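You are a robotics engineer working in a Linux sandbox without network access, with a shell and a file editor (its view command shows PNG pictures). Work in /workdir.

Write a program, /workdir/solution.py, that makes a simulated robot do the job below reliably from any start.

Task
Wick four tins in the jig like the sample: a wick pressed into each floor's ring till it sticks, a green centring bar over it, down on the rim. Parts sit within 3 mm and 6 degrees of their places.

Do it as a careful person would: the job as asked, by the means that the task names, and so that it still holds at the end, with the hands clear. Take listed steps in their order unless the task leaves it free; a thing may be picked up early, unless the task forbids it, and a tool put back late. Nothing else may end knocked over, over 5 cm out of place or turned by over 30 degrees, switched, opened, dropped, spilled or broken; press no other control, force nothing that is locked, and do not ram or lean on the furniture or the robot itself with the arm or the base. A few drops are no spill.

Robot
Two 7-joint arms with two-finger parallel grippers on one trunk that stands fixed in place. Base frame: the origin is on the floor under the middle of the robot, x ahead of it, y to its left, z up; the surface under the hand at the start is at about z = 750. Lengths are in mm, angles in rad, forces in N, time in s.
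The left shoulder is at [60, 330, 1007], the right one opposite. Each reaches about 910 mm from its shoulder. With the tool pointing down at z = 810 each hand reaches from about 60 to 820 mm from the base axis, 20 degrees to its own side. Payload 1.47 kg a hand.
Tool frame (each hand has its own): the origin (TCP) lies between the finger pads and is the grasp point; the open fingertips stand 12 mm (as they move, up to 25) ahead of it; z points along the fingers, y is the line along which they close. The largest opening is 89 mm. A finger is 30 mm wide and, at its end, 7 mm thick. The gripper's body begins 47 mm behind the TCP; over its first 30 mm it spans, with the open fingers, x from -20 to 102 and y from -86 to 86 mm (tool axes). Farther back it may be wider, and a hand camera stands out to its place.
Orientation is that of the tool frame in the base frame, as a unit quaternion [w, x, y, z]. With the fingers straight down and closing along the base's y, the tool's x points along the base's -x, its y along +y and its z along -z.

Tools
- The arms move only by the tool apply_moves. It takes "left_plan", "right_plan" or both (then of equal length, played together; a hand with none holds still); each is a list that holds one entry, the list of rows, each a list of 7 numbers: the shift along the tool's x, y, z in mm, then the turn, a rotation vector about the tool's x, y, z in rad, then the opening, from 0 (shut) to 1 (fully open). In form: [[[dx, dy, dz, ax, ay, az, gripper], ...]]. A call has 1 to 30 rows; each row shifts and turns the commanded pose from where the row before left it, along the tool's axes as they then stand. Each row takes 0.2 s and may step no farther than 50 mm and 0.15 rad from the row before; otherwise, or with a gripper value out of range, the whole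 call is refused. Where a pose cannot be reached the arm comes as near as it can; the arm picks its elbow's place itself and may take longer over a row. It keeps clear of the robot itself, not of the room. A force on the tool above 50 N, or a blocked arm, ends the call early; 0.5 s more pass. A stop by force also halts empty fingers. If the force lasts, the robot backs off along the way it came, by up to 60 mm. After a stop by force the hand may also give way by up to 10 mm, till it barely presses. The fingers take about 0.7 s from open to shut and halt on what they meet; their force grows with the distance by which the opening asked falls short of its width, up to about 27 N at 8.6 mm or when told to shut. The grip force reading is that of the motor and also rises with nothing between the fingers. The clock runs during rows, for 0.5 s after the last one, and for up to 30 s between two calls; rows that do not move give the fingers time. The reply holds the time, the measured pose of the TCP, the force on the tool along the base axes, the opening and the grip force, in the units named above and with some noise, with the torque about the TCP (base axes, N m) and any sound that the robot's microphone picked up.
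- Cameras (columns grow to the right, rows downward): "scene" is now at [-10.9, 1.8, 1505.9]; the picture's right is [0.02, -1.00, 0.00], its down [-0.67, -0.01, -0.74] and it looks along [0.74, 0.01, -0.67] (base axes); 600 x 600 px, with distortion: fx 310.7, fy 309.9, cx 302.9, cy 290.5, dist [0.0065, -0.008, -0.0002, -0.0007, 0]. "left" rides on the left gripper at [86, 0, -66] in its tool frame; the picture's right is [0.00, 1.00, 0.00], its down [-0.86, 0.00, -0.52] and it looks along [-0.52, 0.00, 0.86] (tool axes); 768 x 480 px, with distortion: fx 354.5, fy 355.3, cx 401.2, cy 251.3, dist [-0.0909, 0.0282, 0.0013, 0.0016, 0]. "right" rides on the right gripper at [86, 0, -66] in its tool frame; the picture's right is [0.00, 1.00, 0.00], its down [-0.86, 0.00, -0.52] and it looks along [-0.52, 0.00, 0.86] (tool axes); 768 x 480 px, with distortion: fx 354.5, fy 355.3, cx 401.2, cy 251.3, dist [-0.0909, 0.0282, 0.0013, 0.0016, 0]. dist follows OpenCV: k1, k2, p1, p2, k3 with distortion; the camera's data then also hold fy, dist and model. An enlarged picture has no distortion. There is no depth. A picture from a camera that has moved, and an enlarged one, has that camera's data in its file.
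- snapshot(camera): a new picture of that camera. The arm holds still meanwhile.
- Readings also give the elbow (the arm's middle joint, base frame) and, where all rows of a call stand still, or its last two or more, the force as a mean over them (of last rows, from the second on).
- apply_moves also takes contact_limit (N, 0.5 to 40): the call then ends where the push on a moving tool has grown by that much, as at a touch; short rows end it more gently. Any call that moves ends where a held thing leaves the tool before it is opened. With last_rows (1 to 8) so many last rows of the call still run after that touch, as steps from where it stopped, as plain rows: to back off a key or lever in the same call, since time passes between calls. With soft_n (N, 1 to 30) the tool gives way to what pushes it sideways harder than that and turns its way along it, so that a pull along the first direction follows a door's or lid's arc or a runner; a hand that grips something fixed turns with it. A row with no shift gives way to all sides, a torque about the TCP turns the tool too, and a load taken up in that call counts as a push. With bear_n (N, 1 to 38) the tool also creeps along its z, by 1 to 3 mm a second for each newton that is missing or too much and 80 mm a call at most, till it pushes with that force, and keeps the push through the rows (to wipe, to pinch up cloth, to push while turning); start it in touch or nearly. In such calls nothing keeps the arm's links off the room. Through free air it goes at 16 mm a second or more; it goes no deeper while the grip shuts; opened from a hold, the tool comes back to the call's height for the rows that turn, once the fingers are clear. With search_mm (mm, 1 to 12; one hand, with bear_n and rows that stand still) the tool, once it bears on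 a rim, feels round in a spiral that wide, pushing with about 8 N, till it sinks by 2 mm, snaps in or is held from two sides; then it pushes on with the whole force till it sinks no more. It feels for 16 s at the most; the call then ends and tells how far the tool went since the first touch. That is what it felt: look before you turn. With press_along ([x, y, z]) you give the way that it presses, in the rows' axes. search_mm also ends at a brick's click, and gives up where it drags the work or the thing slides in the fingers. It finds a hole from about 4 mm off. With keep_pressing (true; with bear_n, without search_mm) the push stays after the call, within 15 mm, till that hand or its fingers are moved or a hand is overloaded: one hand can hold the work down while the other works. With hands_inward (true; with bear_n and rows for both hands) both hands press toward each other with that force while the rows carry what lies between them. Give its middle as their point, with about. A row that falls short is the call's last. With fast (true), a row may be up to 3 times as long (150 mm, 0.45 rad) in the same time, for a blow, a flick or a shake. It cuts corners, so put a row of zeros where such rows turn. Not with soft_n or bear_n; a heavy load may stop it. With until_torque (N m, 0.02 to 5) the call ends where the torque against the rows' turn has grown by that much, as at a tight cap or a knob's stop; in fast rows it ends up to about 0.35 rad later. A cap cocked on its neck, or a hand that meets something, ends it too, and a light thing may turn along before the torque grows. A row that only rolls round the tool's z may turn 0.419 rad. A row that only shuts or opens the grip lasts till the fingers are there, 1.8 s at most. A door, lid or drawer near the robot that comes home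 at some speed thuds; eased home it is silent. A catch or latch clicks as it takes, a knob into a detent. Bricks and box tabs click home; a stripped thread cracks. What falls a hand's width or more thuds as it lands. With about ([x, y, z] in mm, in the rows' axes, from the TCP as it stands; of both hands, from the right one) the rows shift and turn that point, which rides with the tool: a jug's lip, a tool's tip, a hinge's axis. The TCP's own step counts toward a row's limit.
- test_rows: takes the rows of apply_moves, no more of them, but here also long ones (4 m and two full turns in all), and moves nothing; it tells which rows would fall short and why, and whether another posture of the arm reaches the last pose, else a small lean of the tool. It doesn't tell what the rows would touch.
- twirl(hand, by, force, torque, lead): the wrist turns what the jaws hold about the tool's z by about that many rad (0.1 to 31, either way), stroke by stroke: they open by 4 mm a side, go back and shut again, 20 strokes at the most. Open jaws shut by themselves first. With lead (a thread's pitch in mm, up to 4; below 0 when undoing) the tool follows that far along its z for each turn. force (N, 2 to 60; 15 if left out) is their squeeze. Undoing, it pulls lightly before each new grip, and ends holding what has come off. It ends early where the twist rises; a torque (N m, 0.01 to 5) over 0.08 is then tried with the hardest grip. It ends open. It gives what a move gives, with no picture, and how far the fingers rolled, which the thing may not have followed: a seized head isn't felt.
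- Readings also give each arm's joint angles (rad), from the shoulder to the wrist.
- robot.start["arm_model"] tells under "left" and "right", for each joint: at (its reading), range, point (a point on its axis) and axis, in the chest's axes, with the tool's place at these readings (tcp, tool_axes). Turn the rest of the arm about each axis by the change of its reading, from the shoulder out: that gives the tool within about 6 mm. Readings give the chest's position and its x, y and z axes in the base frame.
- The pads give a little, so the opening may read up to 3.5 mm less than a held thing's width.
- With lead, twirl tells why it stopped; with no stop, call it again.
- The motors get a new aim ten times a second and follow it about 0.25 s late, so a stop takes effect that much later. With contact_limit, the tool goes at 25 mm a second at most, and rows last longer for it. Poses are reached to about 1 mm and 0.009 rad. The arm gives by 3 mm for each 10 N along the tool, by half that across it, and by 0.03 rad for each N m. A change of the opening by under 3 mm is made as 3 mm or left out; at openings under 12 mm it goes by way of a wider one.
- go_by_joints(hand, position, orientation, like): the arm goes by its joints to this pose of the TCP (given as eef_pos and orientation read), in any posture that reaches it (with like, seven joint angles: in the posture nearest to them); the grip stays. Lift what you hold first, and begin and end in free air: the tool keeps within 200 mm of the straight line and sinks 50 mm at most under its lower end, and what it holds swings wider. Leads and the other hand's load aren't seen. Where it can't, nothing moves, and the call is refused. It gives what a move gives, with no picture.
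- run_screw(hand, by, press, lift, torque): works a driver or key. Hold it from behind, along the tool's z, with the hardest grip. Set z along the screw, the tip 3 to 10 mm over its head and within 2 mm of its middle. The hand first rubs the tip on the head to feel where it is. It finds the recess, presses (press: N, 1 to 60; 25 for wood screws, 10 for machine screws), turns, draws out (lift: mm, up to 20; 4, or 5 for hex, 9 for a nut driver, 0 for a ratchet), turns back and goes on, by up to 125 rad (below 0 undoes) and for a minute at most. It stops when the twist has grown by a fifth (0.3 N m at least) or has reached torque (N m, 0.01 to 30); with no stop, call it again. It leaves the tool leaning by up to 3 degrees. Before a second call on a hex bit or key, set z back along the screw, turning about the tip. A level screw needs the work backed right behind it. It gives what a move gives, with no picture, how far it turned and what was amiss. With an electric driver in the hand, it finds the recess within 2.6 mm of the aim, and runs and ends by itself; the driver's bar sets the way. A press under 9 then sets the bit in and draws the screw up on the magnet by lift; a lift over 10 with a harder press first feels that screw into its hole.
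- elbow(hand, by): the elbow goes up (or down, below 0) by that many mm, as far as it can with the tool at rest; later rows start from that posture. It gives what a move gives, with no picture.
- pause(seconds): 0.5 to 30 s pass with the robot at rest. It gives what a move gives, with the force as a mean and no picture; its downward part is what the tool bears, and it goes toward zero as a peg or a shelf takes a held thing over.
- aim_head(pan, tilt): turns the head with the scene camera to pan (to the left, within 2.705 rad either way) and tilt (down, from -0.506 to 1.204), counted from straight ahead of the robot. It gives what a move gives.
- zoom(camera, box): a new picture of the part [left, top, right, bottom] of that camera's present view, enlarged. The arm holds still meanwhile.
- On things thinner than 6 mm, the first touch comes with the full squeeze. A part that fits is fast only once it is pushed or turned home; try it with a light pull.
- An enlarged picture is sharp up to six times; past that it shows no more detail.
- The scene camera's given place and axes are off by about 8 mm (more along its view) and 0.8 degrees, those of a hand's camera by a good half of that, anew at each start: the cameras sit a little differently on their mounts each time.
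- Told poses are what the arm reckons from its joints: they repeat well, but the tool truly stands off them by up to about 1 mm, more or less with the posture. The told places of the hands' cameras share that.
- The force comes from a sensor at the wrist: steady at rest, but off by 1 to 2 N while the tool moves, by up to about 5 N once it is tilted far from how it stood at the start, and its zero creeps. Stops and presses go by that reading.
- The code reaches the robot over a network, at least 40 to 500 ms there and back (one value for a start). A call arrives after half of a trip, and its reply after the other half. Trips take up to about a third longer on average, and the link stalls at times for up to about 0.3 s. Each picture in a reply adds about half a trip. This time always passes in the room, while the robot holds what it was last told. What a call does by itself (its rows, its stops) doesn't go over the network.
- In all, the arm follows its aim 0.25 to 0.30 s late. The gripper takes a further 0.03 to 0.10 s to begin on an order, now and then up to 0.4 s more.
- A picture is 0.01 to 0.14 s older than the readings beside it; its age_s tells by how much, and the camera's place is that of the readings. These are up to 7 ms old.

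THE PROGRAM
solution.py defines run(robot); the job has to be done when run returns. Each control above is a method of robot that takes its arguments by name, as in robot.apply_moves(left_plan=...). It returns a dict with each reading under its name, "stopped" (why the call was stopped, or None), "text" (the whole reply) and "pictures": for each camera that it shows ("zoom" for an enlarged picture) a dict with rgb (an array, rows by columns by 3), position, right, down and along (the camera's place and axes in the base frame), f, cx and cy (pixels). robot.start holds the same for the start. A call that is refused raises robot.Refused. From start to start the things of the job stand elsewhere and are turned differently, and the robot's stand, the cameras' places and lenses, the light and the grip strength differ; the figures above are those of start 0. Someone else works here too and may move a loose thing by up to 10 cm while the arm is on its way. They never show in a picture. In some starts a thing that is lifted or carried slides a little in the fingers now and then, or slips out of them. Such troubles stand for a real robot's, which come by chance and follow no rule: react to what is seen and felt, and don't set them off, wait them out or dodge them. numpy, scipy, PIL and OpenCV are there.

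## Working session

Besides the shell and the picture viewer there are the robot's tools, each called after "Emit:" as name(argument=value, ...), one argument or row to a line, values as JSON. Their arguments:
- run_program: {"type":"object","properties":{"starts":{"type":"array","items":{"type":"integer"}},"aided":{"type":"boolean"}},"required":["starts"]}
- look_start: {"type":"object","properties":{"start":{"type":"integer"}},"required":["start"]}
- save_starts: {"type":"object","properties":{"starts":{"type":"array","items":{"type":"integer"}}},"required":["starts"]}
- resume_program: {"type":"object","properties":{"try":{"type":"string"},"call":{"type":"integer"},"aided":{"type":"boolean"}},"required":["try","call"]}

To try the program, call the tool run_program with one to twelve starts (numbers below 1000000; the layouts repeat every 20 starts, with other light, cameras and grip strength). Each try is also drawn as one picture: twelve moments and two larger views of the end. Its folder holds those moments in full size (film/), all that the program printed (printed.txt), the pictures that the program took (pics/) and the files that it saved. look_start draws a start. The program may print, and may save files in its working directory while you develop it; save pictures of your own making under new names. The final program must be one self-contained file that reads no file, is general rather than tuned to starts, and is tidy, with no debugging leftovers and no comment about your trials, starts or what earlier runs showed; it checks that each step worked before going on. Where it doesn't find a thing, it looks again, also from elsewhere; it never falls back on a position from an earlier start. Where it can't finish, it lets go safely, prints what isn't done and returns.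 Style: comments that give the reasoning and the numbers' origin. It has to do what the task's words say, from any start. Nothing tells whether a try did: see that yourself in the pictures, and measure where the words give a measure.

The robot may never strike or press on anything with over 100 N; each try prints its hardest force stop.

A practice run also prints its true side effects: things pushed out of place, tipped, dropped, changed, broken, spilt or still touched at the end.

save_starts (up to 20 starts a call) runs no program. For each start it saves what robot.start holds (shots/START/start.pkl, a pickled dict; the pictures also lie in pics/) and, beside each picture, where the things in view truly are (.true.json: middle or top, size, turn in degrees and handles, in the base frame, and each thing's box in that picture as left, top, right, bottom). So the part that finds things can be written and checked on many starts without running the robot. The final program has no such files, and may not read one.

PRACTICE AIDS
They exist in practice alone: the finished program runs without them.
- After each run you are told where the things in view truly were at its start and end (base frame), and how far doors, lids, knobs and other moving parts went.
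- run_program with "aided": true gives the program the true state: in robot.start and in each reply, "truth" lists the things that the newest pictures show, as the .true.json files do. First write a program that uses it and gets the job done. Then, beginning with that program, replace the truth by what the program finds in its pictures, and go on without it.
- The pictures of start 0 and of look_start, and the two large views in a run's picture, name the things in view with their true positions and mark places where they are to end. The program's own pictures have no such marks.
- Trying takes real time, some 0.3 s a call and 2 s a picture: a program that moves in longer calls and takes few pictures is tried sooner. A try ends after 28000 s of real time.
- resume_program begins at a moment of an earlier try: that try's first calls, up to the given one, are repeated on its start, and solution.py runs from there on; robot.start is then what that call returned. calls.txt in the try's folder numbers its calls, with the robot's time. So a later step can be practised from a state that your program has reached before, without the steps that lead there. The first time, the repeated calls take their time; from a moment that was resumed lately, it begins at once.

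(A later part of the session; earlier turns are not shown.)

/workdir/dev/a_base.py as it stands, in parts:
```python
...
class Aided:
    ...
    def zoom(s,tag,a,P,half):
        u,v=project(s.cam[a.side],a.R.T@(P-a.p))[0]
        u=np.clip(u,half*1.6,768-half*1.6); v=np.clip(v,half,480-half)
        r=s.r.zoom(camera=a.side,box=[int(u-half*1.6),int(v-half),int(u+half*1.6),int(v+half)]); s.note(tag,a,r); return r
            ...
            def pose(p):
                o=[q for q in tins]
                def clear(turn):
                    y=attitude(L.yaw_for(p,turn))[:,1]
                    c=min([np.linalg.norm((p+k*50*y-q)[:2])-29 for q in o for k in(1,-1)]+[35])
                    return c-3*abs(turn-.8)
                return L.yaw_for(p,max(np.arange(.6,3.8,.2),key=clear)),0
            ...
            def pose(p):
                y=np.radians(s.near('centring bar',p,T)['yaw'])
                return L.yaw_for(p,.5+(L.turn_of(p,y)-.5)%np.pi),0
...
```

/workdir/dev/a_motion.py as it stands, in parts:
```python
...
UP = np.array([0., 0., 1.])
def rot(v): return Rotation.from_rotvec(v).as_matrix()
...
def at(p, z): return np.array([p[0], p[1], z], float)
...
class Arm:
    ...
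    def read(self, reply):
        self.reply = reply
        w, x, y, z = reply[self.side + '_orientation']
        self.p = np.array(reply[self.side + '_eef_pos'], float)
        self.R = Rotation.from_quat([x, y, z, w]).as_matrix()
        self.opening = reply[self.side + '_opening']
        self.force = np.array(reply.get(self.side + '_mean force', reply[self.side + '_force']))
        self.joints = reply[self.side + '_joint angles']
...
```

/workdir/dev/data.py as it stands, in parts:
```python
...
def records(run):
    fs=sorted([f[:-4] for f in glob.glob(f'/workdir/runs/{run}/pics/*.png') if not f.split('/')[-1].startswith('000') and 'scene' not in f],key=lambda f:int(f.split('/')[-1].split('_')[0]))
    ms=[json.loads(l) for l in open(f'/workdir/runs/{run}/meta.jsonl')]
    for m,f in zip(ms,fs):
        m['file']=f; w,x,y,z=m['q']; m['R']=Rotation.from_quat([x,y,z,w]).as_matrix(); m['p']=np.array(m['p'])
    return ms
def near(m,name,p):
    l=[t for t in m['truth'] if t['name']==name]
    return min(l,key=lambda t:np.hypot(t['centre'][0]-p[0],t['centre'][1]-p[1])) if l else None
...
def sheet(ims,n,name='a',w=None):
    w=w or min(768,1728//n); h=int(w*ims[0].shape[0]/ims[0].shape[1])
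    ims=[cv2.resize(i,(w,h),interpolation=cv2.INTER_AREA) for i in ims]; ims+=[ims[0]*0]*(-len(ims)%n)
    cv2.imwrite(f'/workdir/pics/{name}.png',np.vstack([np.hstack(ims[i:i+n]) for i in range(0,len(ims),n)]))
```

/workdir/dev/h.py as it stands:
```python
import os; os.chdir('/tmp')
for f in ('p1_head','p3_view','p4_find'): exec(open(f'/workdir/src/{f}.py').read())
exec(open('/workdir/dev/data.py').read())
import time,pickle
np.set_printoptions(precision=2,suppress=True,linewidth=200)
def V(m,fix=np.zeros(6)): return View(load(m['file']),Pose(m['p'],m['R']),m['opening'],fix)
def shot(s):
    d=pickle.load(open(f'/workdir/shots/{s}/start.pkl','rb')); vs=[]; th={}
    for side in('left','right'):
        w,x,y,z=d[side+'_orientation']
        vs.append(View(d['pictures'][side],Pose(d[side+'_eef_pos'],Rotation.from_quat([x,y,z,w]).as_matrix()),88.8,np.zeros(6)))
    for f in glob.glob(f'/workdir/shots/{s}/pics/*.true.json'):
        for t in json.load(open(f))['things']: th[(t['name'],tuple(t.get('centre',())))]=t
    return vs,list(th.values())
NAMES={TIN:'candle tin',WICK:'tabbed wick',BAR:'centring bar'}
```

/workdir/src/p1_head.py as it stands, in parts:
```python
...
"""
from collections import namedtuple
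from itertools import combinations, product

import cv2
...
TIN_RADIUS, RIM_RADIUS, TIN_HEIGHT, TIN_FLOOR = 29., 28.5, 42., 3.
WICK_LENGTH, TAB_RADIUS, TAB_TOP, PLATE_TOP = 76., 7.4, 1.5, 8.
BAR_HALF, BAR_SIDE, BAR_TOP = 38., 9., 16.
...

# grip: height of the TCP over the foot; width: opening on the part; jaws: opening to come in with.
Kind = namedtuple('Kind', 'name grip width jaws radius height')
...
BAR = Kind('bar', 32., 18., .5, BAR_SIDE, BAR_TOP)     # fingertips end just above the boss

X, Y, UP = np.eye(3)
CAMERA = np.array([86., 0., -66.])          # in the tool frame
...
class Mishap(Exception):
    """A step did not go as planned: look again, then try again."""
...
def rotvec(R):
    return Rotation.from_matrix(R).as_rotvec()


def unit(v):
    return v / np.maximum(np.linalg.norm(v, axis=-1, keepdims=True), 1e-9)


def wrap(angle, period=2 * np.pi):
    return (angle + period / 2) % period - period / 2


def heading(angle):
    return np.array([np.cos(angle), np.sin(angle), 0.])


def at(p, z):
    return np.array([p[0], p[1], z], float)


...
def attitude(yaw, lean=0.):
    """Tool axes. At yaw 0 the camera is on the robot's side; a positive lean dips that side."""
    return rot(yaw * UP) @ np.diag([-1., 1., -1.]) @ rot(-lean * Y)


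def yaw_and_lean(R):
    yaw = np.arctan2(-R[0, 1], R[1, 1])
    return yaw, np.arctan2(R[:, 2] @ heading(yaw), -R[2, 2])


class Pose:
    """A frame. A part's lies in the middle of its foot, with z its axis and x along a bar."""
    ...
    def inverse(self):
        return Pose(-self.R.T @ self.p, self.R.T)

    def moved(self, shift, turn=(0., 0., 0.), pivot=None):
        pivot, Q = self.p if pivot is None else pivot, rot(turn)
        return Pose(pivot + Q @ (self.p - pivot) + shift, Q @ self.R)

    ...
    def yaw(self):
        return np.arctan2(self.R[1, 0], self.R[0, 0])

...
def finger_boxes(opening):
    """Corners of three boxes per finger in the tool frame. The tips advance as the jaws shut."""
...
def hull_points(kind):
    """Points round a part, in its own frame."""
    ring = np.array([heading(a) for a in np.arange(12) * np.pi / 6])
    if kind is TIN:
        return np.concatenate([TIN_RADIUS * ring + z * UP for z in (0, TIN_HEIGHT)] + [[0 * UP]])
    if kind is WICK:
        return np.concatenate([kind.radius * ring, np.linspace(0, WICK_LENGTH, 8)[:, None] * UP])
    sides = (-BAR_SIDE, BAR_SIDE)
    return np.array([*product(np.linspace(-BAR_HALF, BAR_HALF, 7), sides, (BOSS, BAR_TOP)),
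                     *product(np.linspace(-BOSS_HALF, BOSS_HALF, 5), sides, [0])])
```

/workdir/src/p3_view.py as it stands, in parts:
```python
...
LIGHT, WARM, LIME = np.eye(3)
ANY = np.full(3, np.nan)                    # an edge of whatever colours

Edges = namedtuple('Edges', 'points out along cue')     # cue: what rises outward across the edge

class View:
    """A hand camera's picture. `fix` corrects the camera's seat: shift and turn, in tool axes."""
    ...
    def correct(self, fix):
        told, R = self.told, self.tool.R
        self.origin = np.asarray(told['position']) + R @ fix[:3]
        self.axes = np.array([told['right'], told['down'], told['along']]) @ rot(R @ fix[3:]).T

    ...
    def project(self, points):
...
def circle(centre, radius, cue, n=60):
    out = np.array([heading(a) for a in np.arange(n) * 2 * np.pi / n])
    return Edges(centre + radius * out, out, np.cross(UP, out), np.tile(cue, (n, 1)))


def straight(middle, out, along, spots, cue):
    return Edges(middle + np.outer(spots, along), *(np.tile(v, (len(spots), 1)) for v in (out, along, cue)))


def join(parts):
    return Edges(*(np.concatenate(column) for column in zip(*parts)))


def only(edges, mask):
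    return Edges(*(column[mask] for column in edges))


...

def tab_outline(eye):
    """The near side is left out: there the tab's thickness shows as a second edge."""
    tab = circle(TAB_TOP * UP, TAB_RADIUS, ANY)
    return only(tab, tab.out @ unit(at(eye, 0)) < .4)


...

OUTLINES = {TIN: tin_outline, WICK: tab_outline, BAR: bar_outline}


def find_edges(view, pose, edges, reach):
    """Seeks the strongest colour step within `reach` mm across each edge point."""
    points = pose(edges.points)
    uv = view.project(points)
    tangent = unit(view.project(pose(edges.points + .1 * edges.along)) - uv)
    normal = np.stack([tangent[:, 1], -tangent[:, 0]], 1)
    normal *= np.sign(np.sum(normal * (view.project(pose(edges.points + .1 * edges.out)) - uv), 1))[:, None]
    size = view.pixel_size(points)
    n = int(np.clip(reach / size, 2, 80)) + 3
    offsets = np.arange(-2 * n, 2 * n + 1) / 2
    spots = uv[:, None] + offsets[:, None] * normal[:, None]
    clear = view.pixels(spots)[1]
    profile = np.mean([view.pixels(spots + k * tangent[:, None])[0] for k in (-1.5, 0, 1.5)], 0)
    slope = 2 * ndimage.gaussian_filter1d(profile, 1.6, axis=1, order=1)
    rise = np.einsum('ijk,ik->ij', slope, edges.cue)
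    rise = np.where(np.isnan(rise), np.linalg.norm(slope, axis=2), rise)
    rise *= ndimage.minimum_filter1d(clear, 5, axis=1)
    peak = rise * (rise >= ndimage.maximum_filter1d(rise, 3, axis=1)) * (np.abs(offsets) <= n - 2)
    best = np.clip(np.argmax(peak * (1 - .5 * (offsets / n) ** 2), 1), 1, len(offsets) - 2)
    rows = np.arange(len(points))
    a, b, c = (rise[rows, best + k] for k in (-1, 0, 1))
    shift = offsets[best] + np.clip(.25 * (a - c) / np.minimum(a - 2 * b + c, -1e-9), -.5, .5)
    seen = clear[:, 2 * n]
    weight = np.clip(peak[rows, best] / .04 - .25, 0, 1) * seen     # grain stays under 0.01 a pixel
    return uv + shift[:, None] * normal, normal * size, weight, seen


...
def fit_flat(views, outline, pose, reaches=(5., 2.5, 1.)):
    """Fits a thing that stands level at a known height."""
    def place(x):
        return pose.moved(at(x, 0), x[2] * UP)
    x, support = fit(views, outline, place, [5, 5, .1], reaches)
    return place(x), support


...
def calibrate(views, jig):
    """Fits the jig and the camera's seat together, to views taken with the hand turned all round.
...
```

View /workdir/pics/a.png

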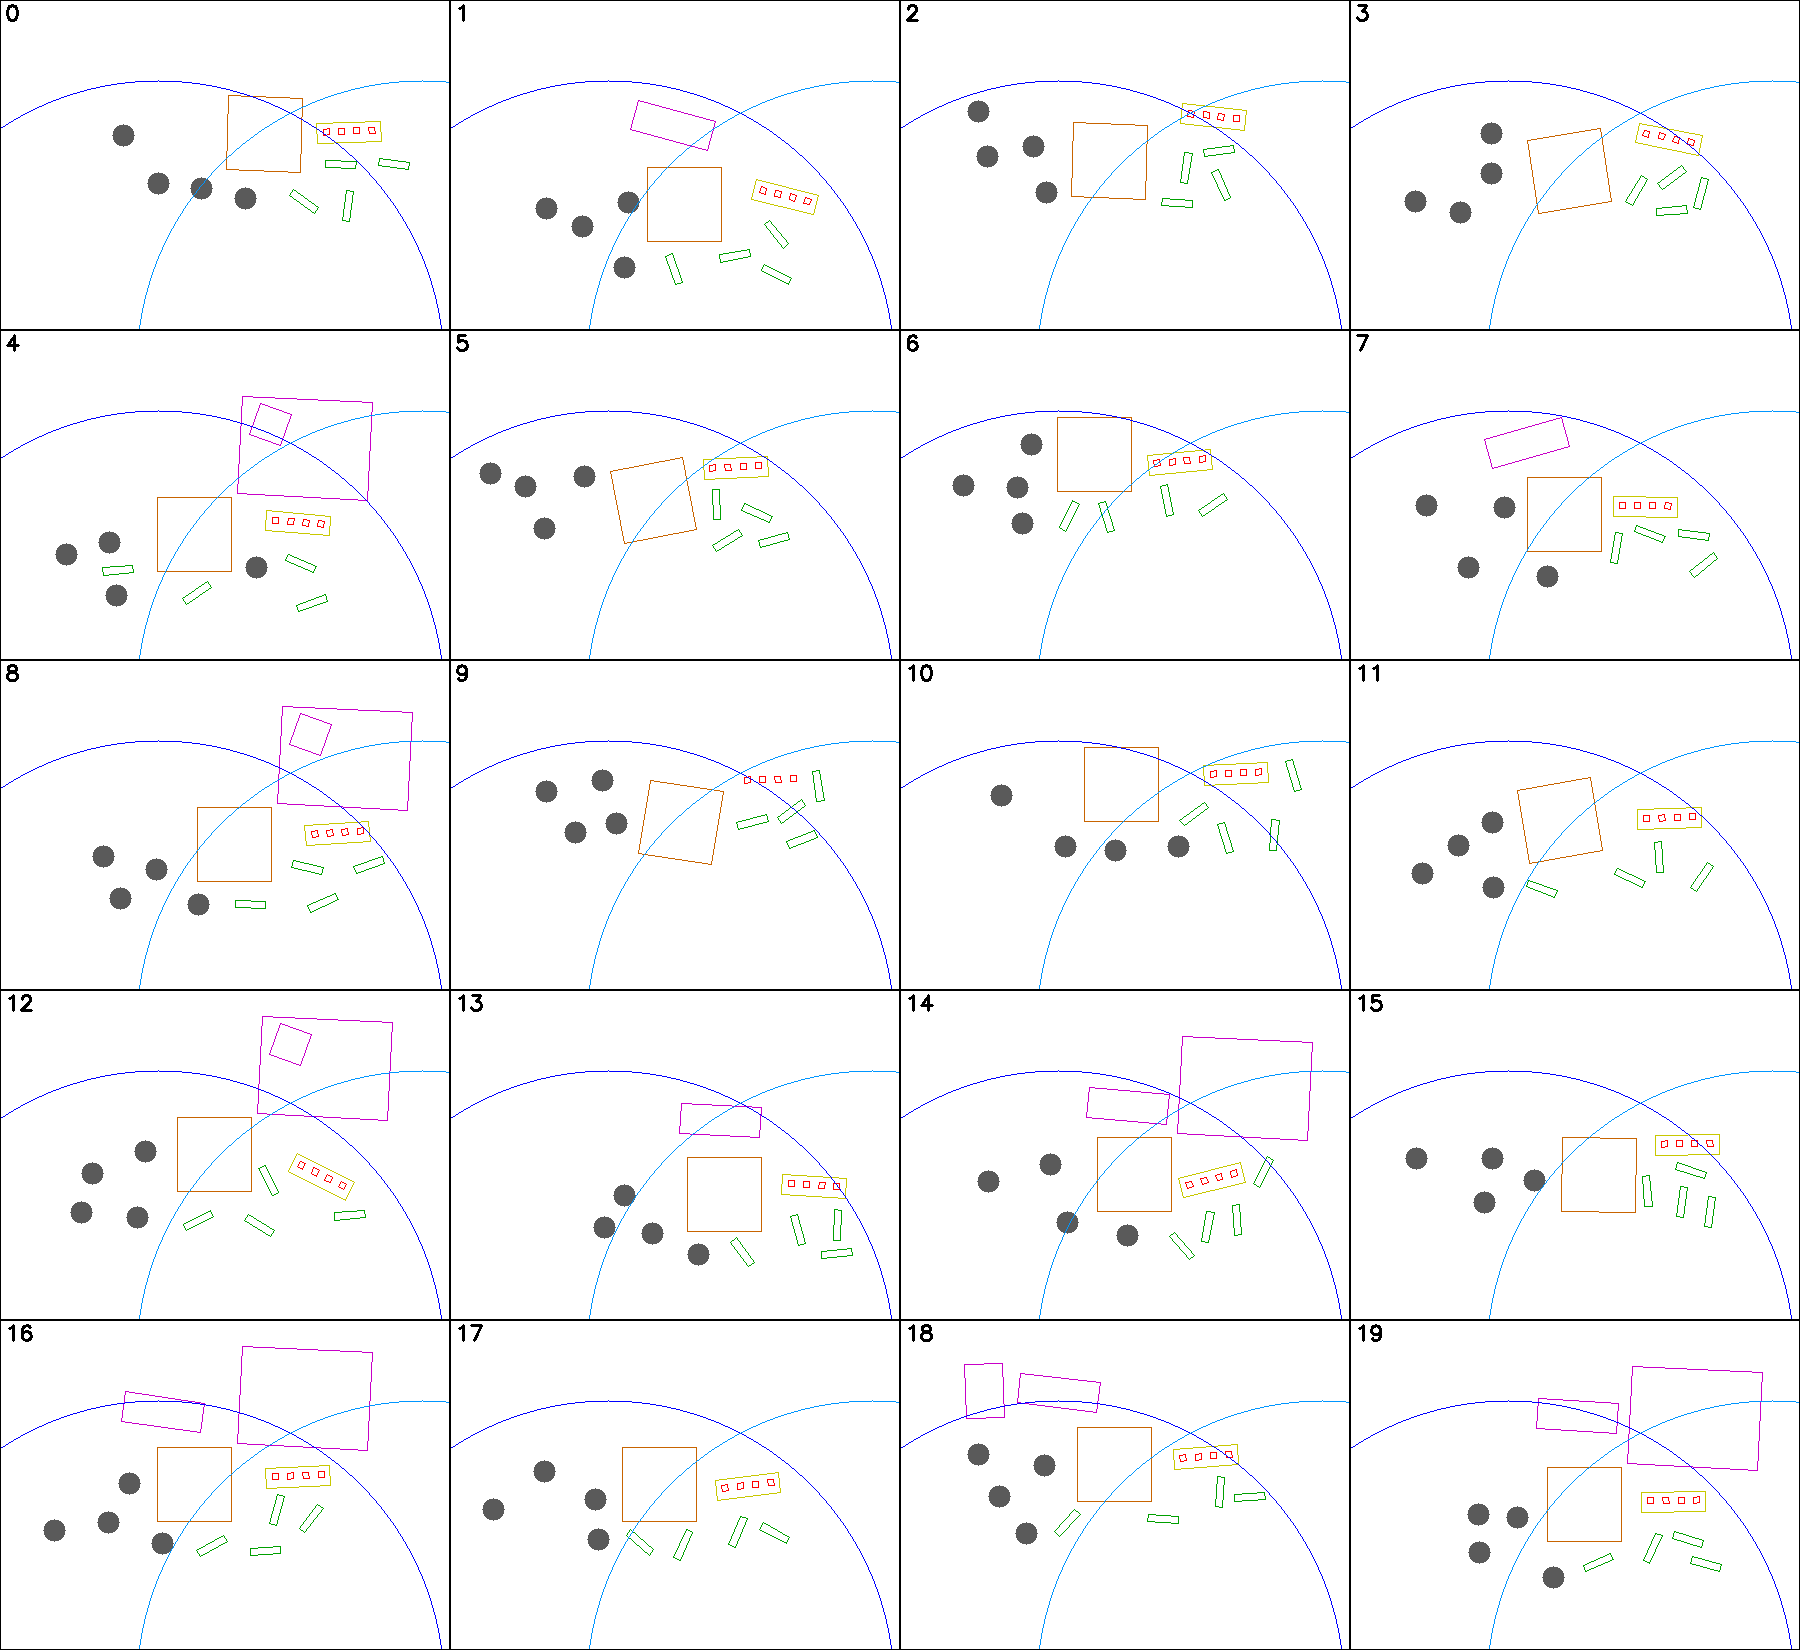

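View /workdir/pics/b.png

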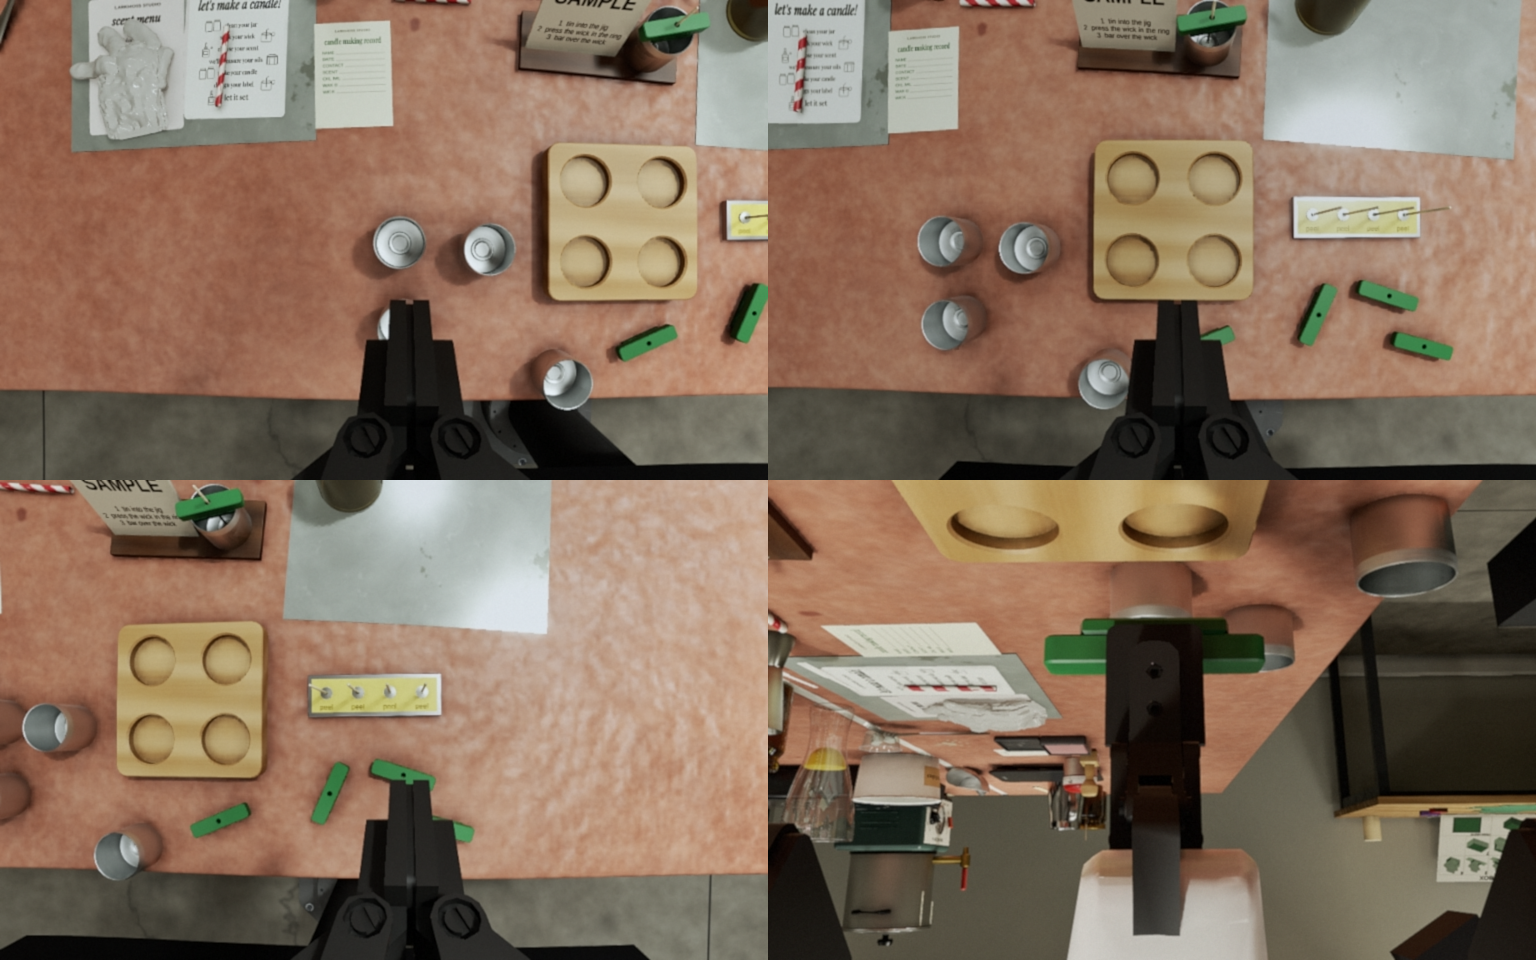

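```bash
cd /workdir; cat dev/e4.py; sed -n 1,12p runs/027_start59/log.txt | cut -c1-330; cat runs/027_start59/printed.txt | head -40 | cut -c1-250
```

```text
def run(robot):
    s=Aided(robot); L,Rt=s.L,s.Rt
    T=s.truth; rng=np.random.default_rng(1); csv=open('trials.txt','w')
    tins,wicks,bars=[[np.array(t['centre']) for t in T if t['name']==n] for n in('candle tin','tabbed wick','centring bar')]
    park=np.array([230,-560,1080.]); Rt.swing(park,Rt.yaw_for(park,.7))
    wicks.sort(key=L.radius); tins.sort(key=lambda p:-L.radius(p))
    def lv(name,p): return s.near(name,p,L.reply['truth'])
    def live(name,p): return np.array(lv(name,p)['centre'])
    tab=np.array([0,0,62.])
    for iw,(C,p) in enumerate(zip(tins,wicks)):
        L.grip=.25
        L.swing(at(p,915),L.yaw_for(p,.7)); s.snap('x',L); p=live('tabbed wick',p); L.line(at(p,820)); L.jaws(0.); z0=L.p[2]-5
        L.line(at(p,905)); L.swing(at(C,905),L.yaw_for(C,.7),step=25); s.snap('x',L); L.line(at(C,870)); C=live('candle tin',C); L.line(at(C,835)); R=attitude(L.yaw_for(C,.7))
        if L.opening<1: print('lost'); L.line(at(C,915)); continue
        def up(): return live('candle tin',C)[2]>772.5
        def tear():
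            for j in range(5):
                if not up(): return
                A=L.aim.copy(); L.line(at(A,z0-.6),step=3); Q=R@rot([0,.06*(-1)**j,0]); L.line(L.aim+(R-Q)@tab,Q); L.line(at(A,z0+7),R,step=3)
        def centre(z):
            d=live('candle tin',C)-live('tabbed wick',C); L.line(at(L.p+d,z),R,step=3)
        def setdown():
            centre(z0+3); L.line(at(L.aim,z0+.7),step=1); L.jaws(.2)
        setdown()
        for k in range(20):
            if lv('tabbed wick',C)['tilt']>2: print('fell'); break
            W=live('tabbed wick',C); C=live('candle tin',C)
            if L.p[2]>830: L.grip=.2; L.line(at(W,860),R,rest=2)
            L.line(at(W,815),R,step=15); L.jaws(0.); z0=L.p[2]; ax=L.R.T@UP; ax[1]=0
            L.line(at(L.aim,z0+6),step=3); was=up(); tear()
            if L.opening<1: print('lost'); break
            mag=rng.choice([0,0,0,6,12]); ang=rng.integers(4)*np.pi/2; want=mag*1e-3*heading(ang)
            n=rng.choice([1.5,1.5,3,8]); end=rng.choice(['pull','release']); rows=rng.choice([4,15])
            centre(z0+4)
            for z in (2.2,1.8,1.4):
                e=R@want-at(L.R@ax,0); Q=rot(np.cross(UP,e))@L.aim_R
                if np.linalg.norm(e)<.002 and z<2: break
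                L.line(at(L.aim+(L.aim_R-Q)@tab,z0+z),Q)
            t0=R.T@(L.R@ax)*1e3; off=R.T@(live('tabbed wick',C)-live('candle tin',C))
            L.line(L.aim,rest=int(rows),bear_n=float(n)); f=L.force; zp=L.p[2]; t1=R.T@(L.R@ax)*1e3; ft=lv('tabbed wick',C)['foot_top_z'][0]
            if end=='pull':
                L.line(at(L.aim,z0+8),step=3); stuck=up(); tear(); setdown()
            else:
                L.jaws(.2); L.line(at(L.aim,865),R,step=15); L.jaws(0.); W=live('tabbed wick',C); x=R[:,0]*(-1)**k
                L.line(at(W-18.5*x+3.5*R[:,1],865)); L.line(at(L.aim,846),step=10); L.line(at(W-11.8*x+3.5*R[:,1],846),step=.5)
                stuck=lv('tabbed wick',C)['tilt']-lv('candle tin',C)['tilt']<1
                L.play([(L.aim-j*1.5*x,R) for j in range(1,6)]+[(at(L.aim-9*x,865),R)])
            csv.write(f'{iw} {k:2} was{int(was)} n{n:3} r{rows:2} {end:7} pre {t0[0]:3.0f} {t0[1]:3.0f} at {t1[0]:3.0f} {t1[1]:3.0f} off {off[0]:4.1f} {off[1]:4.1f} F {f[2]:.1f} {np.hypot(*f[:2]):.1f} z {zp-z0:4.1f} {ft:.0f} {"S" if stuck else "-"}\n'); csv.flush()
        L.jaws(.25) if L.opening>1 else None; L.line(at(L.aim,915))
  r t=4.2 n=14 aim=[ 230. -560. 1080.] got=[ 230.6 -560.  1079.7] F=[ 0.1 -0.3  0. ] op=88.9 J=[0.154, -0.927, -0.637, 2.248, -0.497, 1.698, -1.836] {} None []
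  l t=6.7 n=8 aim=[523. -27. 915.] got=[522.8 -27.8 914.8] F=[-0.1  0.1 -0.4] op=22.8 J=[0.773, 0.431, -0.14, 1.623, 0.065, 1.091, -2.478] {} None []
PIC x
  l t=8.4 n=3 aim=[523. -27. 820.] got=[523.1 -26.8 820.5] F=[ 0.   0.4 -0.3] op=22.8 J=[0.785, 0.553, -0.15, 1.726, 0.103, 0.871, -2.506] {} None []
  l t=9.5 n=1 aim=[523.  -26.9 820.2] got=[522.9 -27.  820.5] F=[-0.1   0.41 -0.05] op=2.3 J=[0.785, 0.553, -0.15, 1.726, 0.103, 0.871, -2.506] {} None []
  l t=11.0 n=3 aim=[523. -27. 905.] got=[523.3 -27.1 906.1] F=[ 0.1  0.  -0.3] op=2.3 J=[0.773, 0.44, -0.141, 1.637, 0.068, 1.068, -2.484] {} None []
  l t=13.6 n=21 aim=[489. 405. 905.] got=[556.  184.1 905.3] F=[0.3 0.  0.2] op=0.0 J=[0.581, 0.227, -0.316, 1.957, 0.089, 0.967, -2.505] {} stopped in row 10 (left hand): the held thing left the tool; the commanded pose is now the measured one ['stopped in row 10 (left hand): the held thing left the tool; the commanded pose is 
PIC x
  l t=15.8 n=6 aim=[489. 405. 870.] got=[488.  404.9 870. ] F=[0.1 0.1 0.1] op=0.0 J=[0.314, 0.021, -0.489, 2.321, 0.021, 0.799, -2.918] {} None []
  l t=16.6 n=1 aim=[489. 405. 835.] got=[489.2 405.4 835.1] F=[ 0.   0.2 -0.1] op=0.0 J=[0.304, 0.105, -0.478, 2.347, 0.079, 0.7, -2.96] {} None []
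  l t=17.7 n=2 aim=[489. 405. 915.] got=[488.4 404.5 914.5] F=[ 0.3  0.3 -0.5] op=0.0 J=[0.305, -0.061, -0.473, 2.262, -0.033, 0.93, -2.875] {} None []
  l t=22.2 n=15 aim=[524. -65. 915.] got=[524.6 -64.5 915.1] F=[-0.1  0.2  0.2] op=22.0 J=[0.803, 0.522, -0.127, 1.485, 0.072, 1.141, -2.484] {} None []
lost
fell
```

```bash
cd /workdir; grep -h -o "stopped in row[^[]*" runs/*/log.txt | sed 's/[0-9.]\+/N/g' | sort | uniq -c | sort -rn | cut -c1-260 | head; grep -h -o "\['[^]]*out of reach[^]]*\]" runs/*/log.txt | head -2 | cut -c1-400
python - <<'E'
exec(open('/workdir/dev/h.py').read())
ms=records('017_start59'); print([m['tag'] for m in ms][:60])
vs=[V(m) for m in ms if m['tag']=='calib']
j=[t for t in ms[8]['truth'] if t['name']=='wicking jig'][0]; print(j)
t=time.time(); jig,fix,sup=calibrate(vs,Pose([j['centre'][0]+4,j['centre'][1]-5,772],rot(UP*(wrap(np.radians(j['yaw']),np.pi/2)+.02)))); print(jig.p,jig.yaw,fix[:3],fix[3:]*1e3,sup,time.time()-t)
for m in ms:
    for tags,kind,foot in((('candle tin hover','tin grasp'),TIN,750),(('tin placed',),TIN,762),(('wick hover zoom','wick grasp'),WICK,758),(('centring bar hover','bar hover low','bar grasp'),BAR,750)):
        if m['tag'] in tags:
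            t=near(m,NAMES[kind],m['p']); 
            if not t: continue
            p=Pose(at(t['centre'],foot+jig.p[2]-772)+[2,-2,0],rot(UP*np.radians(t['yaw']+2)))
            q,s=fit_flat([V(m,fix)],OUTLINES[kind],p); print(m['tag'],(q.p-t['centre'])[:2],round(np.degrees(wrap(q.yaw-np.radians(t['yaw']))),1) if kind is BAR else '',round(s,2))
E
```

```text
     27 stopped in row N (left hand): the force on the tool changed by as much as was asked; the commanded pose now lies on the row's line, as far along as the tool got"]
     27 stopped in row N (left hand): the force on the tool changed by as much as was asked; the commanded pose now lies on the row's line, as far along as the tool got 
      8 stopped in row N (left hand): the held thing left the tool; the commanded pose is now the measured one']
      8 stopped in row N (left hand): the held thing left the tool; the commanded pose is now the measured one 
['left hand out of reach, approached as far as the arm can: row 6 (row 6: the arm is stretched; short by 9.0 mm and 0.0 rad)']
['left hand out of reach, approached as far as the arm can: row 1 (row 1: the arm is stretched; short by 13.0 mm and 0.017 rad)']
['survey', 'survey', 'survey', 'survey', 'survey', 'survey', 'calib', 'calib', 'calib', 'calib', 'calib', 'calib', 'candle tin hover', 'tin grasp', 'tin held', 'tin placed', 'candle tin hover', 'tin grasp', 'tin held', 'tin placed', 'candle tin hover', 'tin grasp', 'tin held', 'tin placed', 'candle tin hover', 'tin grasp', 'tin held', 'tin placed', 'tabbed wick hover', 'wick hover zoom', 'wick grasp', 'wick held', 'wick held full', 'wick pressed', 'wick lifted', 'wick pressed', 'wick lifted', 'wick lowered', 'wick placed', 'tabbed wick hover', 'wick hover zoom', 'wick grasp', 'wick held', 'wick held full',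 'wick pressed', 'wick lifted', 'wick pressed', 'wick lifted', 'wick pressed', 'wick lifted', 'wick lowered', 'wick placed', 'tabbed wick hover', 'wick hover zoom', 'wick grasp', 'wick held', 'wick held full', 'wick pressed', 'wick lifted', 'wick lowered']
{'name': 'wicking jig', 'centre': [515.0, 140.0, 761.0], 'size': [185.0, 185.0, 22.0], 'yaw': -90.0, 'tilt': 0, 'foot_top_z': [750.0, 772.0]}
[515.81 139.44 771.13] 0.0007488529509739176 [-2.94 -1.17 -0.5 ] [ 9.05 -0.75 -6.49] 0.8080174369544539 0.2941703796386719
candle tin hover [0.43 0.69]  0.79
tin grasp [0.18 0.95]  0.94
tin placed [0.41 0.61]  0.93
candle tin hover [0.72 0.31]  0.98
tin grasp [0.93 0.37]  0.82
tin placed [0.53 0.49]  1.0
candle tin hover [0.65 0.73]  0.83
tin grasp [0.64 0.62]  0.92
tin placed [ 0.53 -0.29]  1.0
candle tin hover [ 0.88 -0.18]  0.77
tin grasp [0.88 0.07]  0.84
tin placed [0.94 0.2 ]  1.0
wick hover zoom [1.19 0.08]  0.93
wick grasp [0.86 0.12]  0.6
wick hover zoom [0.64 0.24]  0.95
wick grasp [ 0.65 -0.24]  0.51
wick hover zoom [ 1.26 -0.33]  0.95
wick grasp [ 0.75 -0.43]  0.51
wick hover zoom [ 0.6  -0.39]  0.94
wick grasp [ 0.76 -0.06]  0.58
centring bar hover [ 0.54 -0.12] -0.0 0.86
bar hover low [ 0.79 -0.42] -0.3 0.99
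bar grasp [ 0.46 -0.76] 1.0 0.8
centring bar hover [ 0.94 -0.64] 0.5 0.88
bar hover low [ 0.99 -0.68] 0.2 0.9
bar grasp [ 0.01 -0.98] 0.7 0.83
centring bar hover [ 0.94 -0.01] 0.2 0.64
bar hover low [ 0.18 -0.23] -0.4 0.75
bar grasp [ 0.83 -1.17] -1.3 0.79
centring bar hover [1.08 0.73] 0.5 0.7
bar hover low [ 0.42 -0.15] 0.1 0.76
bar grasp [ 1.19 -0.71] -1.3 0.76
```

```bash
cd /workdir; cat > src/p2_arm.py <<'E'
# ------------------------------------------------------------------------------------ the arms

class Arm:
    """Rows count from the commanded pose, which is never told, so `aim` keeps track of it.

    A hand's `turn` is its yaw off the line from its shoulder, which is about the last joint's
    angle plus pi. Moves keep it between 0 and 2 pi, and so never run that joint into its stop.
    """

    def __init__(self, robot, side):
        self.robot, self.side = robot, side
        self.sign = 1 if side == 'left' else -1
        self.shoulder = np.array([60., 330. * self.sign, 1007.])
        self.fix, self.grip = np.zeros(6), 1.
        self.read(robot.start)
        self.aim, self.landings = self.pose, 1
        self.lens = View(robot.start['pictures'][side], self.pose, self.opening, self.fix)

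    def read(self, reply):
        w, x, y, z = reply[self.side + '_orientation']
        self.pose = Pose(reply[self.side + '_eef_pos'], Rotation.from_quat([x, y, z, w]).as_matrix())
        self.opening = reply[self.side + '_opening']
        self.roll = reply[self.side + '_joint angles'][6]

    def azimuth(self, p):
        return bearing(p - self.shoulder)

    def posed(self, p, turn, lean=0.):
        return Pose(p, attitude(self.azimuth(p) + self.sign * turn, lean))

    def turn_of(self, pose):
        return self.sign * (yaw_and_lean(pose.R)[0] - self.azimuth(pose.p)) % (2 * np.pi)

    def reaches(self, pose):
        """From the arm model: the wrist lies 247 mm behind the TCP and 76 mm aside, and the arm
        is stretched when that point is 649 mm from the shoulder."""
        back = pose(-247 * UP) - self.shoulder
        axial = back @ pose.R[:, 2]
        radial = np.sqrt(max(back @ back - axial ** 2, 0))
        return np.hypot(axial, radial - 76) < 640 and .3 < self.turn_of(pose) < 5.9

    def nearest(self, p, turn, lean):
        """The pose at p, drawn toward the shoulder as far as the reach demands."""
        inward = -10 * heading(self.azimuth(p))
        poses = (self.posed(p + k * inward, turn, lean) for k in range(60))
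        return next(filter(self.reaches, poses), self.aim)

    def play(self, poses, **options):
        """One row per pose. Tells whether a touch ended it; any other stop is a mishap."""
        for first in range(0, len(poses), 30):
            start, batch = self.aim, poses[first:first + 30]
            steps = [a.inverse() * b for a, b in zip([start] + batch, batch)]
            rows = [[*s.p.tolist(), *rotvec(s.R).tolist(), float(self.grip)] for s in steps]
            reply = self.robot.apply_moves(**{self.side + '_plan': [rows]}, **options)
            self.read(reply)
            stop, way = reply['stopped'], batch[-1].p - start.p
            if stop and 'as much as was asked' in stop:
                got = unit(way) * (unit(way) @ (self.pose.p - start.p))
                self.aim, self.landings = Pose(start.p + got, batch[-1].R), 1
                return True
            if stop or 'out of reach' in reply['text']:
                self.aim, self.landings = self.pose, 1
                raise Mishap(f'the {self.side} arm ' + (stop.split(';')[0] if stop else 'fell short'))
            self.aim = batch[-1]
            if 'bear_n' in options:
                self.aim, self.landings = self.aim.moved((self.pose.p - self.aim.p) * UP), 0
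            elif np.linalg.norm(way) > 2:       # landings scatter by 0.5 mm round the aim: average
                self.landings = min(self.landings + 1, 6)
                self.aim = self.aim.moved((self.pose.p - self.aim.p) / self.landings)
        return False

    def line(self, goal, step=40., **options):
        shift, turn = goal.p - self.aim.p, rotvec(goal.R @ self.aim.R.T)
        n = int(np.ceil(max(np.linalg.norm(shift) / step, np.linalg.norm(turn) / .14, 1)))
        return self.play([self.aim.moved(shift * k / n, turn * k / n) for k in range(1, n + 1)], **options)

    def trim(self, goal):
        """A small step by just what the readings say is missing."""
        self.line(goal * self.pose.inverse() * self.aim, 5.)

    def rise(self, by, step=25.):
        self.line(self.aim.moved(by * UP), step)

    def press(self, force):
        """Bears straight down with this force for a second and a half."""
        self.play([self.aim] * 8, bear_n=force, press_along=(-UP @ self.aim.R).tolist())

    def jaws(self, grip):
        self.grip = grip
        self.play([self.aim])

    def path(self, goal, step, bulge=0.):
        """Level poses from the present one to the goal, bowed out sideways by `bulge` mm."""
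        turn = self.roll + np.pi + wrap(self.turn_of(self.aim) - self.roll - np.pi)
        start = np.array([turn, yaw_and_lean(self.aim.R)[1]])
        change = np.array([self.turn_of(goal), yaw_and_lean(goal.R)[1]]) - start
        way = at(goal.p - self.aim.p, 0)
        aside = bulge * np.cross(UP, unit(way))
        pace = np.hypot(np.linalg.norm(way), np.pi * bulge)
        spin = np.linalg.norm(change) + pace / 240          # 240 mm: the nearest to the shoulder
        shares = np.linspace(0, 1, int(max(pace / step, spin / .14)) + 2)
        return [self.posed(self.aim.p + s * way + np.sin(np.pi * s) * aside, *(start + s * change))
                for s in shares]

    def look(self, points=None):
        """A picture from this hand's camera; an enlarged one of the points, if any are given."""
        if points is None:
            picture = self.robot.snapshot(camera=self.side)['pictures'][self.side]
        else:
            self.lens.correct(self.fix)
            uv = self.lens.project((self.lens.tool * self.pose.inverse())(points))
            frame = np.array(self.lens.clear.shape[::-1])
            half = frame / 2 * np.clip(np.max((np.ptp(uv, axis=0) + 60) / frame), 1 / 6, 1)
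            middle = np.clip((uv.min(0) + uv.max(0)) / 2, half, frame - half)
            box = [int(v) for v in (*(middle - half), *(middle + half))]
            picture = self.robot.zoom(camera=self.side, box=box)['pictures']['zoom']
        return View(picture, self.pose, self.opening, self.fix)


# ------------------------------------------------------------------------------ keeping clear

Block = namedtuple('Block', 'pose half radius top')     # an obstacle: in plan, a rounded rectangle


def block_round(part):
    frame = Pose(0 * UP, rot(bearing(part.pose.R[:, 0 if part.kind is BAR else 2]) * UP))
    points = frame.inverse()(part.points)
    low, high = points.min(0), points.max(0)
    half = (high - low)[:2] / 2
    return Block(Pose(frame((low + high) / 2), frame.R), half, half.min() - 2, high[2])


def beside(points, block):
    """How far each point lies outside the block, in plan."""
    corner = np.abs(block.pose.inverse()(points)[:, :2]) - block.half + block.radius
    return np.linalg.norm(np.maximum(corner, 0), axis=1) - block.radius


def clearance(points, blocks):
    return min(np.maximum(beside(points, block), points[:, 2] - block.top).min() for block in blocks)


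def lift_needed(points, blocks, floor):
    """By how much the points have to rise to pass the floor, and all blocks with 6 to 8 mm to spare."""
    return max(floor - points[:, 2].min(),
               *(block.top + 6 - np.min(points[beside(points, block) < 8, 2], initial=np.inf)
                 for block in blocks))


def hand_points(opening):
    """Points 9 mm apart all over the fingers, their links, the body and the camera."""
    spans = [((-9, 9), (-66 - opening / 4, 66 + opening / 4), (-60, -42)),
             ((-32, 32), (-62, 62), (-130, -56)), ((32, 102), (-25, 25), (-100, -47))]
    points = []
    for box in finger_boxes(opening) + [np.array(list(product(*span))) for span in spans]:
        low, high = box.min(0), box.max(0)
        grid = np.array(list(product(*(np.linspace(a, b, int((b - a) / 9) + 2) for a, b in zip(low, high)))))
        points.append(grid[np.any((grid == low) | (grid == high), 1)])
    return np.concatenate(points)


E
python - <<'E'
import re
p='/workdir/src/p1_head.py'; s=open(p).read()
s=s.replace('''def at(p, z):''','''def bearing(v):
    return np.arctan2(v[1], v[0])


def at(p, z):''')
s=s.replace("return np.arctan2(self.R[1, 0], self.R[0, 0])","return bearing(self.R[:, 0])")
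s=s.replace("from collections import namedtuple\n","from collections import namedtuple\nfrom functools import cached_property\n")
s=s.rstrip('\n')+'''


class Part:
    def __init__(self, kind, pose):
        self.kind, self.pose = kind, pose

    @property
    def points(self):
        return self.pose(hull_points(self.kind))


'''
open(p,'w').write(s)
E
python3 --version
```

```text
Python 3.13.15
```

```bash
cd /workdir; python - <<'E'
p='/workdir/src/p1_head.py'; s=open(p).read()
a=s.index("# grip: height of the TCP"); b=s.index("X, Y, UP =")
s=s[:a]+'''# pinches: heights at which a part may be held, the best first; width: the opening read on it;
# jaws: the opening to come in with; turn: the hand's turn that suits it; spins: its symmetries.
Kind = namedtuple('Kind', 'name pinches width jaws turn spins')
TIN = Kind('tin', (28.,), 58., 1., .8, 36)
WICK = Kind('wick', (47., 66., 28.), 2.4, .25, .8, 36)  # at 47 the fingers stay over the rim
BAR = Kind('bar', (14.,), 18., .5, 1.9, 2)              # the fingertips end just above the boss
PINCH = 18.                                 # ahead of the TCP, 6 mm short of the fingertips

'''+s[b:]
s=s.replace("kind.radius * ring","TAB_RADIUS * ring")
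open(p,'w').write(s)

p='/workdir/src/p3_view.py'; s=open(p).read()
s=s.replace('''ANY = np.full(3, np.nan)                    # an edge of whatever colours
''','''ANY = np.full(3, np.nan)                    # an edge of whatever colours
RIDGE = np.zeros(3)                         # no edge but the middle of a wick's stick
''')
s=s.replace('''def tab_outline(eye):
    """The near side is left out: there the tab's thickness shows as a second edge."""
    tab = circle(TAB_TOP * UP, TAB_RADIUS, ANY)
    return only(tab, tab.out @ unit(at(eye, 0)) < .4)
''','''def wick_outline(eye):
    """The tab's near side is left out: there its thickness shows as a second edge."""
    tab, toward = circle(TAB_TOP * UP, TAB_RADIUS, ANY), unit(at(eye, 0))
    stick = straight(0 * UP, np.cross(UP, toward), UP, np.linspace(12, WICK_LENGTH - 4, 30), RIDGE)
    return join([only(tab, tab.out @ toward < .4), stick])
''').replace("WICK: tab_outline","WICK: wick_outline")
s=s.replace('''def find_edges(view''','''def standing_out(middle, left, right):
    """By how much a colour differs, in the same sense, from those on both sides of it."""
    a, b = middle - left, middle - right
    return np.maximum(np.sum(a * b, -1), 0) / np.sqrt(np.maximum(np.sum(a * a, -1), np.sum(b * b, -1)) + 1e-9)


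def find_edges(view''')
s=s.replace('''    rise *= ndimage.minimum_filter1d''','''    flank = int(2 * (STICK_WIDTH * .7 / size + 1))
    ridge = standing_out(profile, np.roll(profile, flank, 1), np.roll(profile, -flank, 1))
    rise = np.where(edges.cue.any(1)[:, None], rise, ndimage.gaussian_filter1d(ridge, flank / 3, axis=1) / 2)
    rise *= ndimage.minimum_filter1d''')
s=s.replace("n = int(np.clip(reach / size, 2, 80)) + 3","n = int(np.clip(reach / size, 2, 80)) + 3")
open(p,'w').write(s)
p='/workdir/src/p1_head.py'; s=open(p).read()
s=s.replace("WICK_LENGTH, TAB_RADIUS, TAB_TOP, PLATE_TOP = 76., 7.4, 1.5, 8.","WICK_LENGTH, STICK_WIDTH, TAB_RADIUS, TAB_TOP, PLATE_TOP = 76., 2.4, 7.4, 1.5, 8.")
open(p,'w').write(s)
E
cat > /tmp/t.py <<'E'
exec(open('/workdir/dev/h.py').read())
ms=records('024_start59'); print([m['tag'] for m in ms])
ms2=records('017_start59')
ims=[cv2.imread(m['file']+'.png') for m in ms2 if m['tag'] in('wick hover zoom','wick grasp','wick held','wick pressed')][:4]+[cv2.imread(m['file']+'.png') for m in ms if 'zoom' in m['file']][:5]
sheet(ims,3)
E
python /tmp/t.py
```

```text
['x', 'tab', 'x', 'rim', 'rim', 'rim', 'rim', 'rim', 'rim', 'rim', 'rim', 'rim', 'rim', 'rim', 'rim', 'rim', 'rim', 'rim', 'rim', 'rim', 'rim', 'rim', 'rim', 'x', 'tab', 'x', 'rim', 'rim', 'rim', 'rim', 'rim', 'rim', 'rim', 'rim', 'rim', 'rim', 'rim', 'rim', 'rim', 'rim', 'rim', 'rim', 'rim', 'rim', 'rim', 'rim', 'x', 'tab', 'x', 'rim', 'rim', 'rim', 'rim', 'rim', 'rim', 'rim', 'rim', 'rim', 'rim', 'rim', 'rim', 'rim', 'rim', 'rim', 'rim', 'rim', 'rim', 'rim', 'rim', 'x', 'tab', 'x', 'rim', 'rim', 'rim', 'rim', 'rim', 'rim', 'rim', 'rim', 'rim', 'rim', 'rim', 'rim', 'rim', 'rim', 'rim', 'rim', 'rim', 'rim', 'rim', 'rim']
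```

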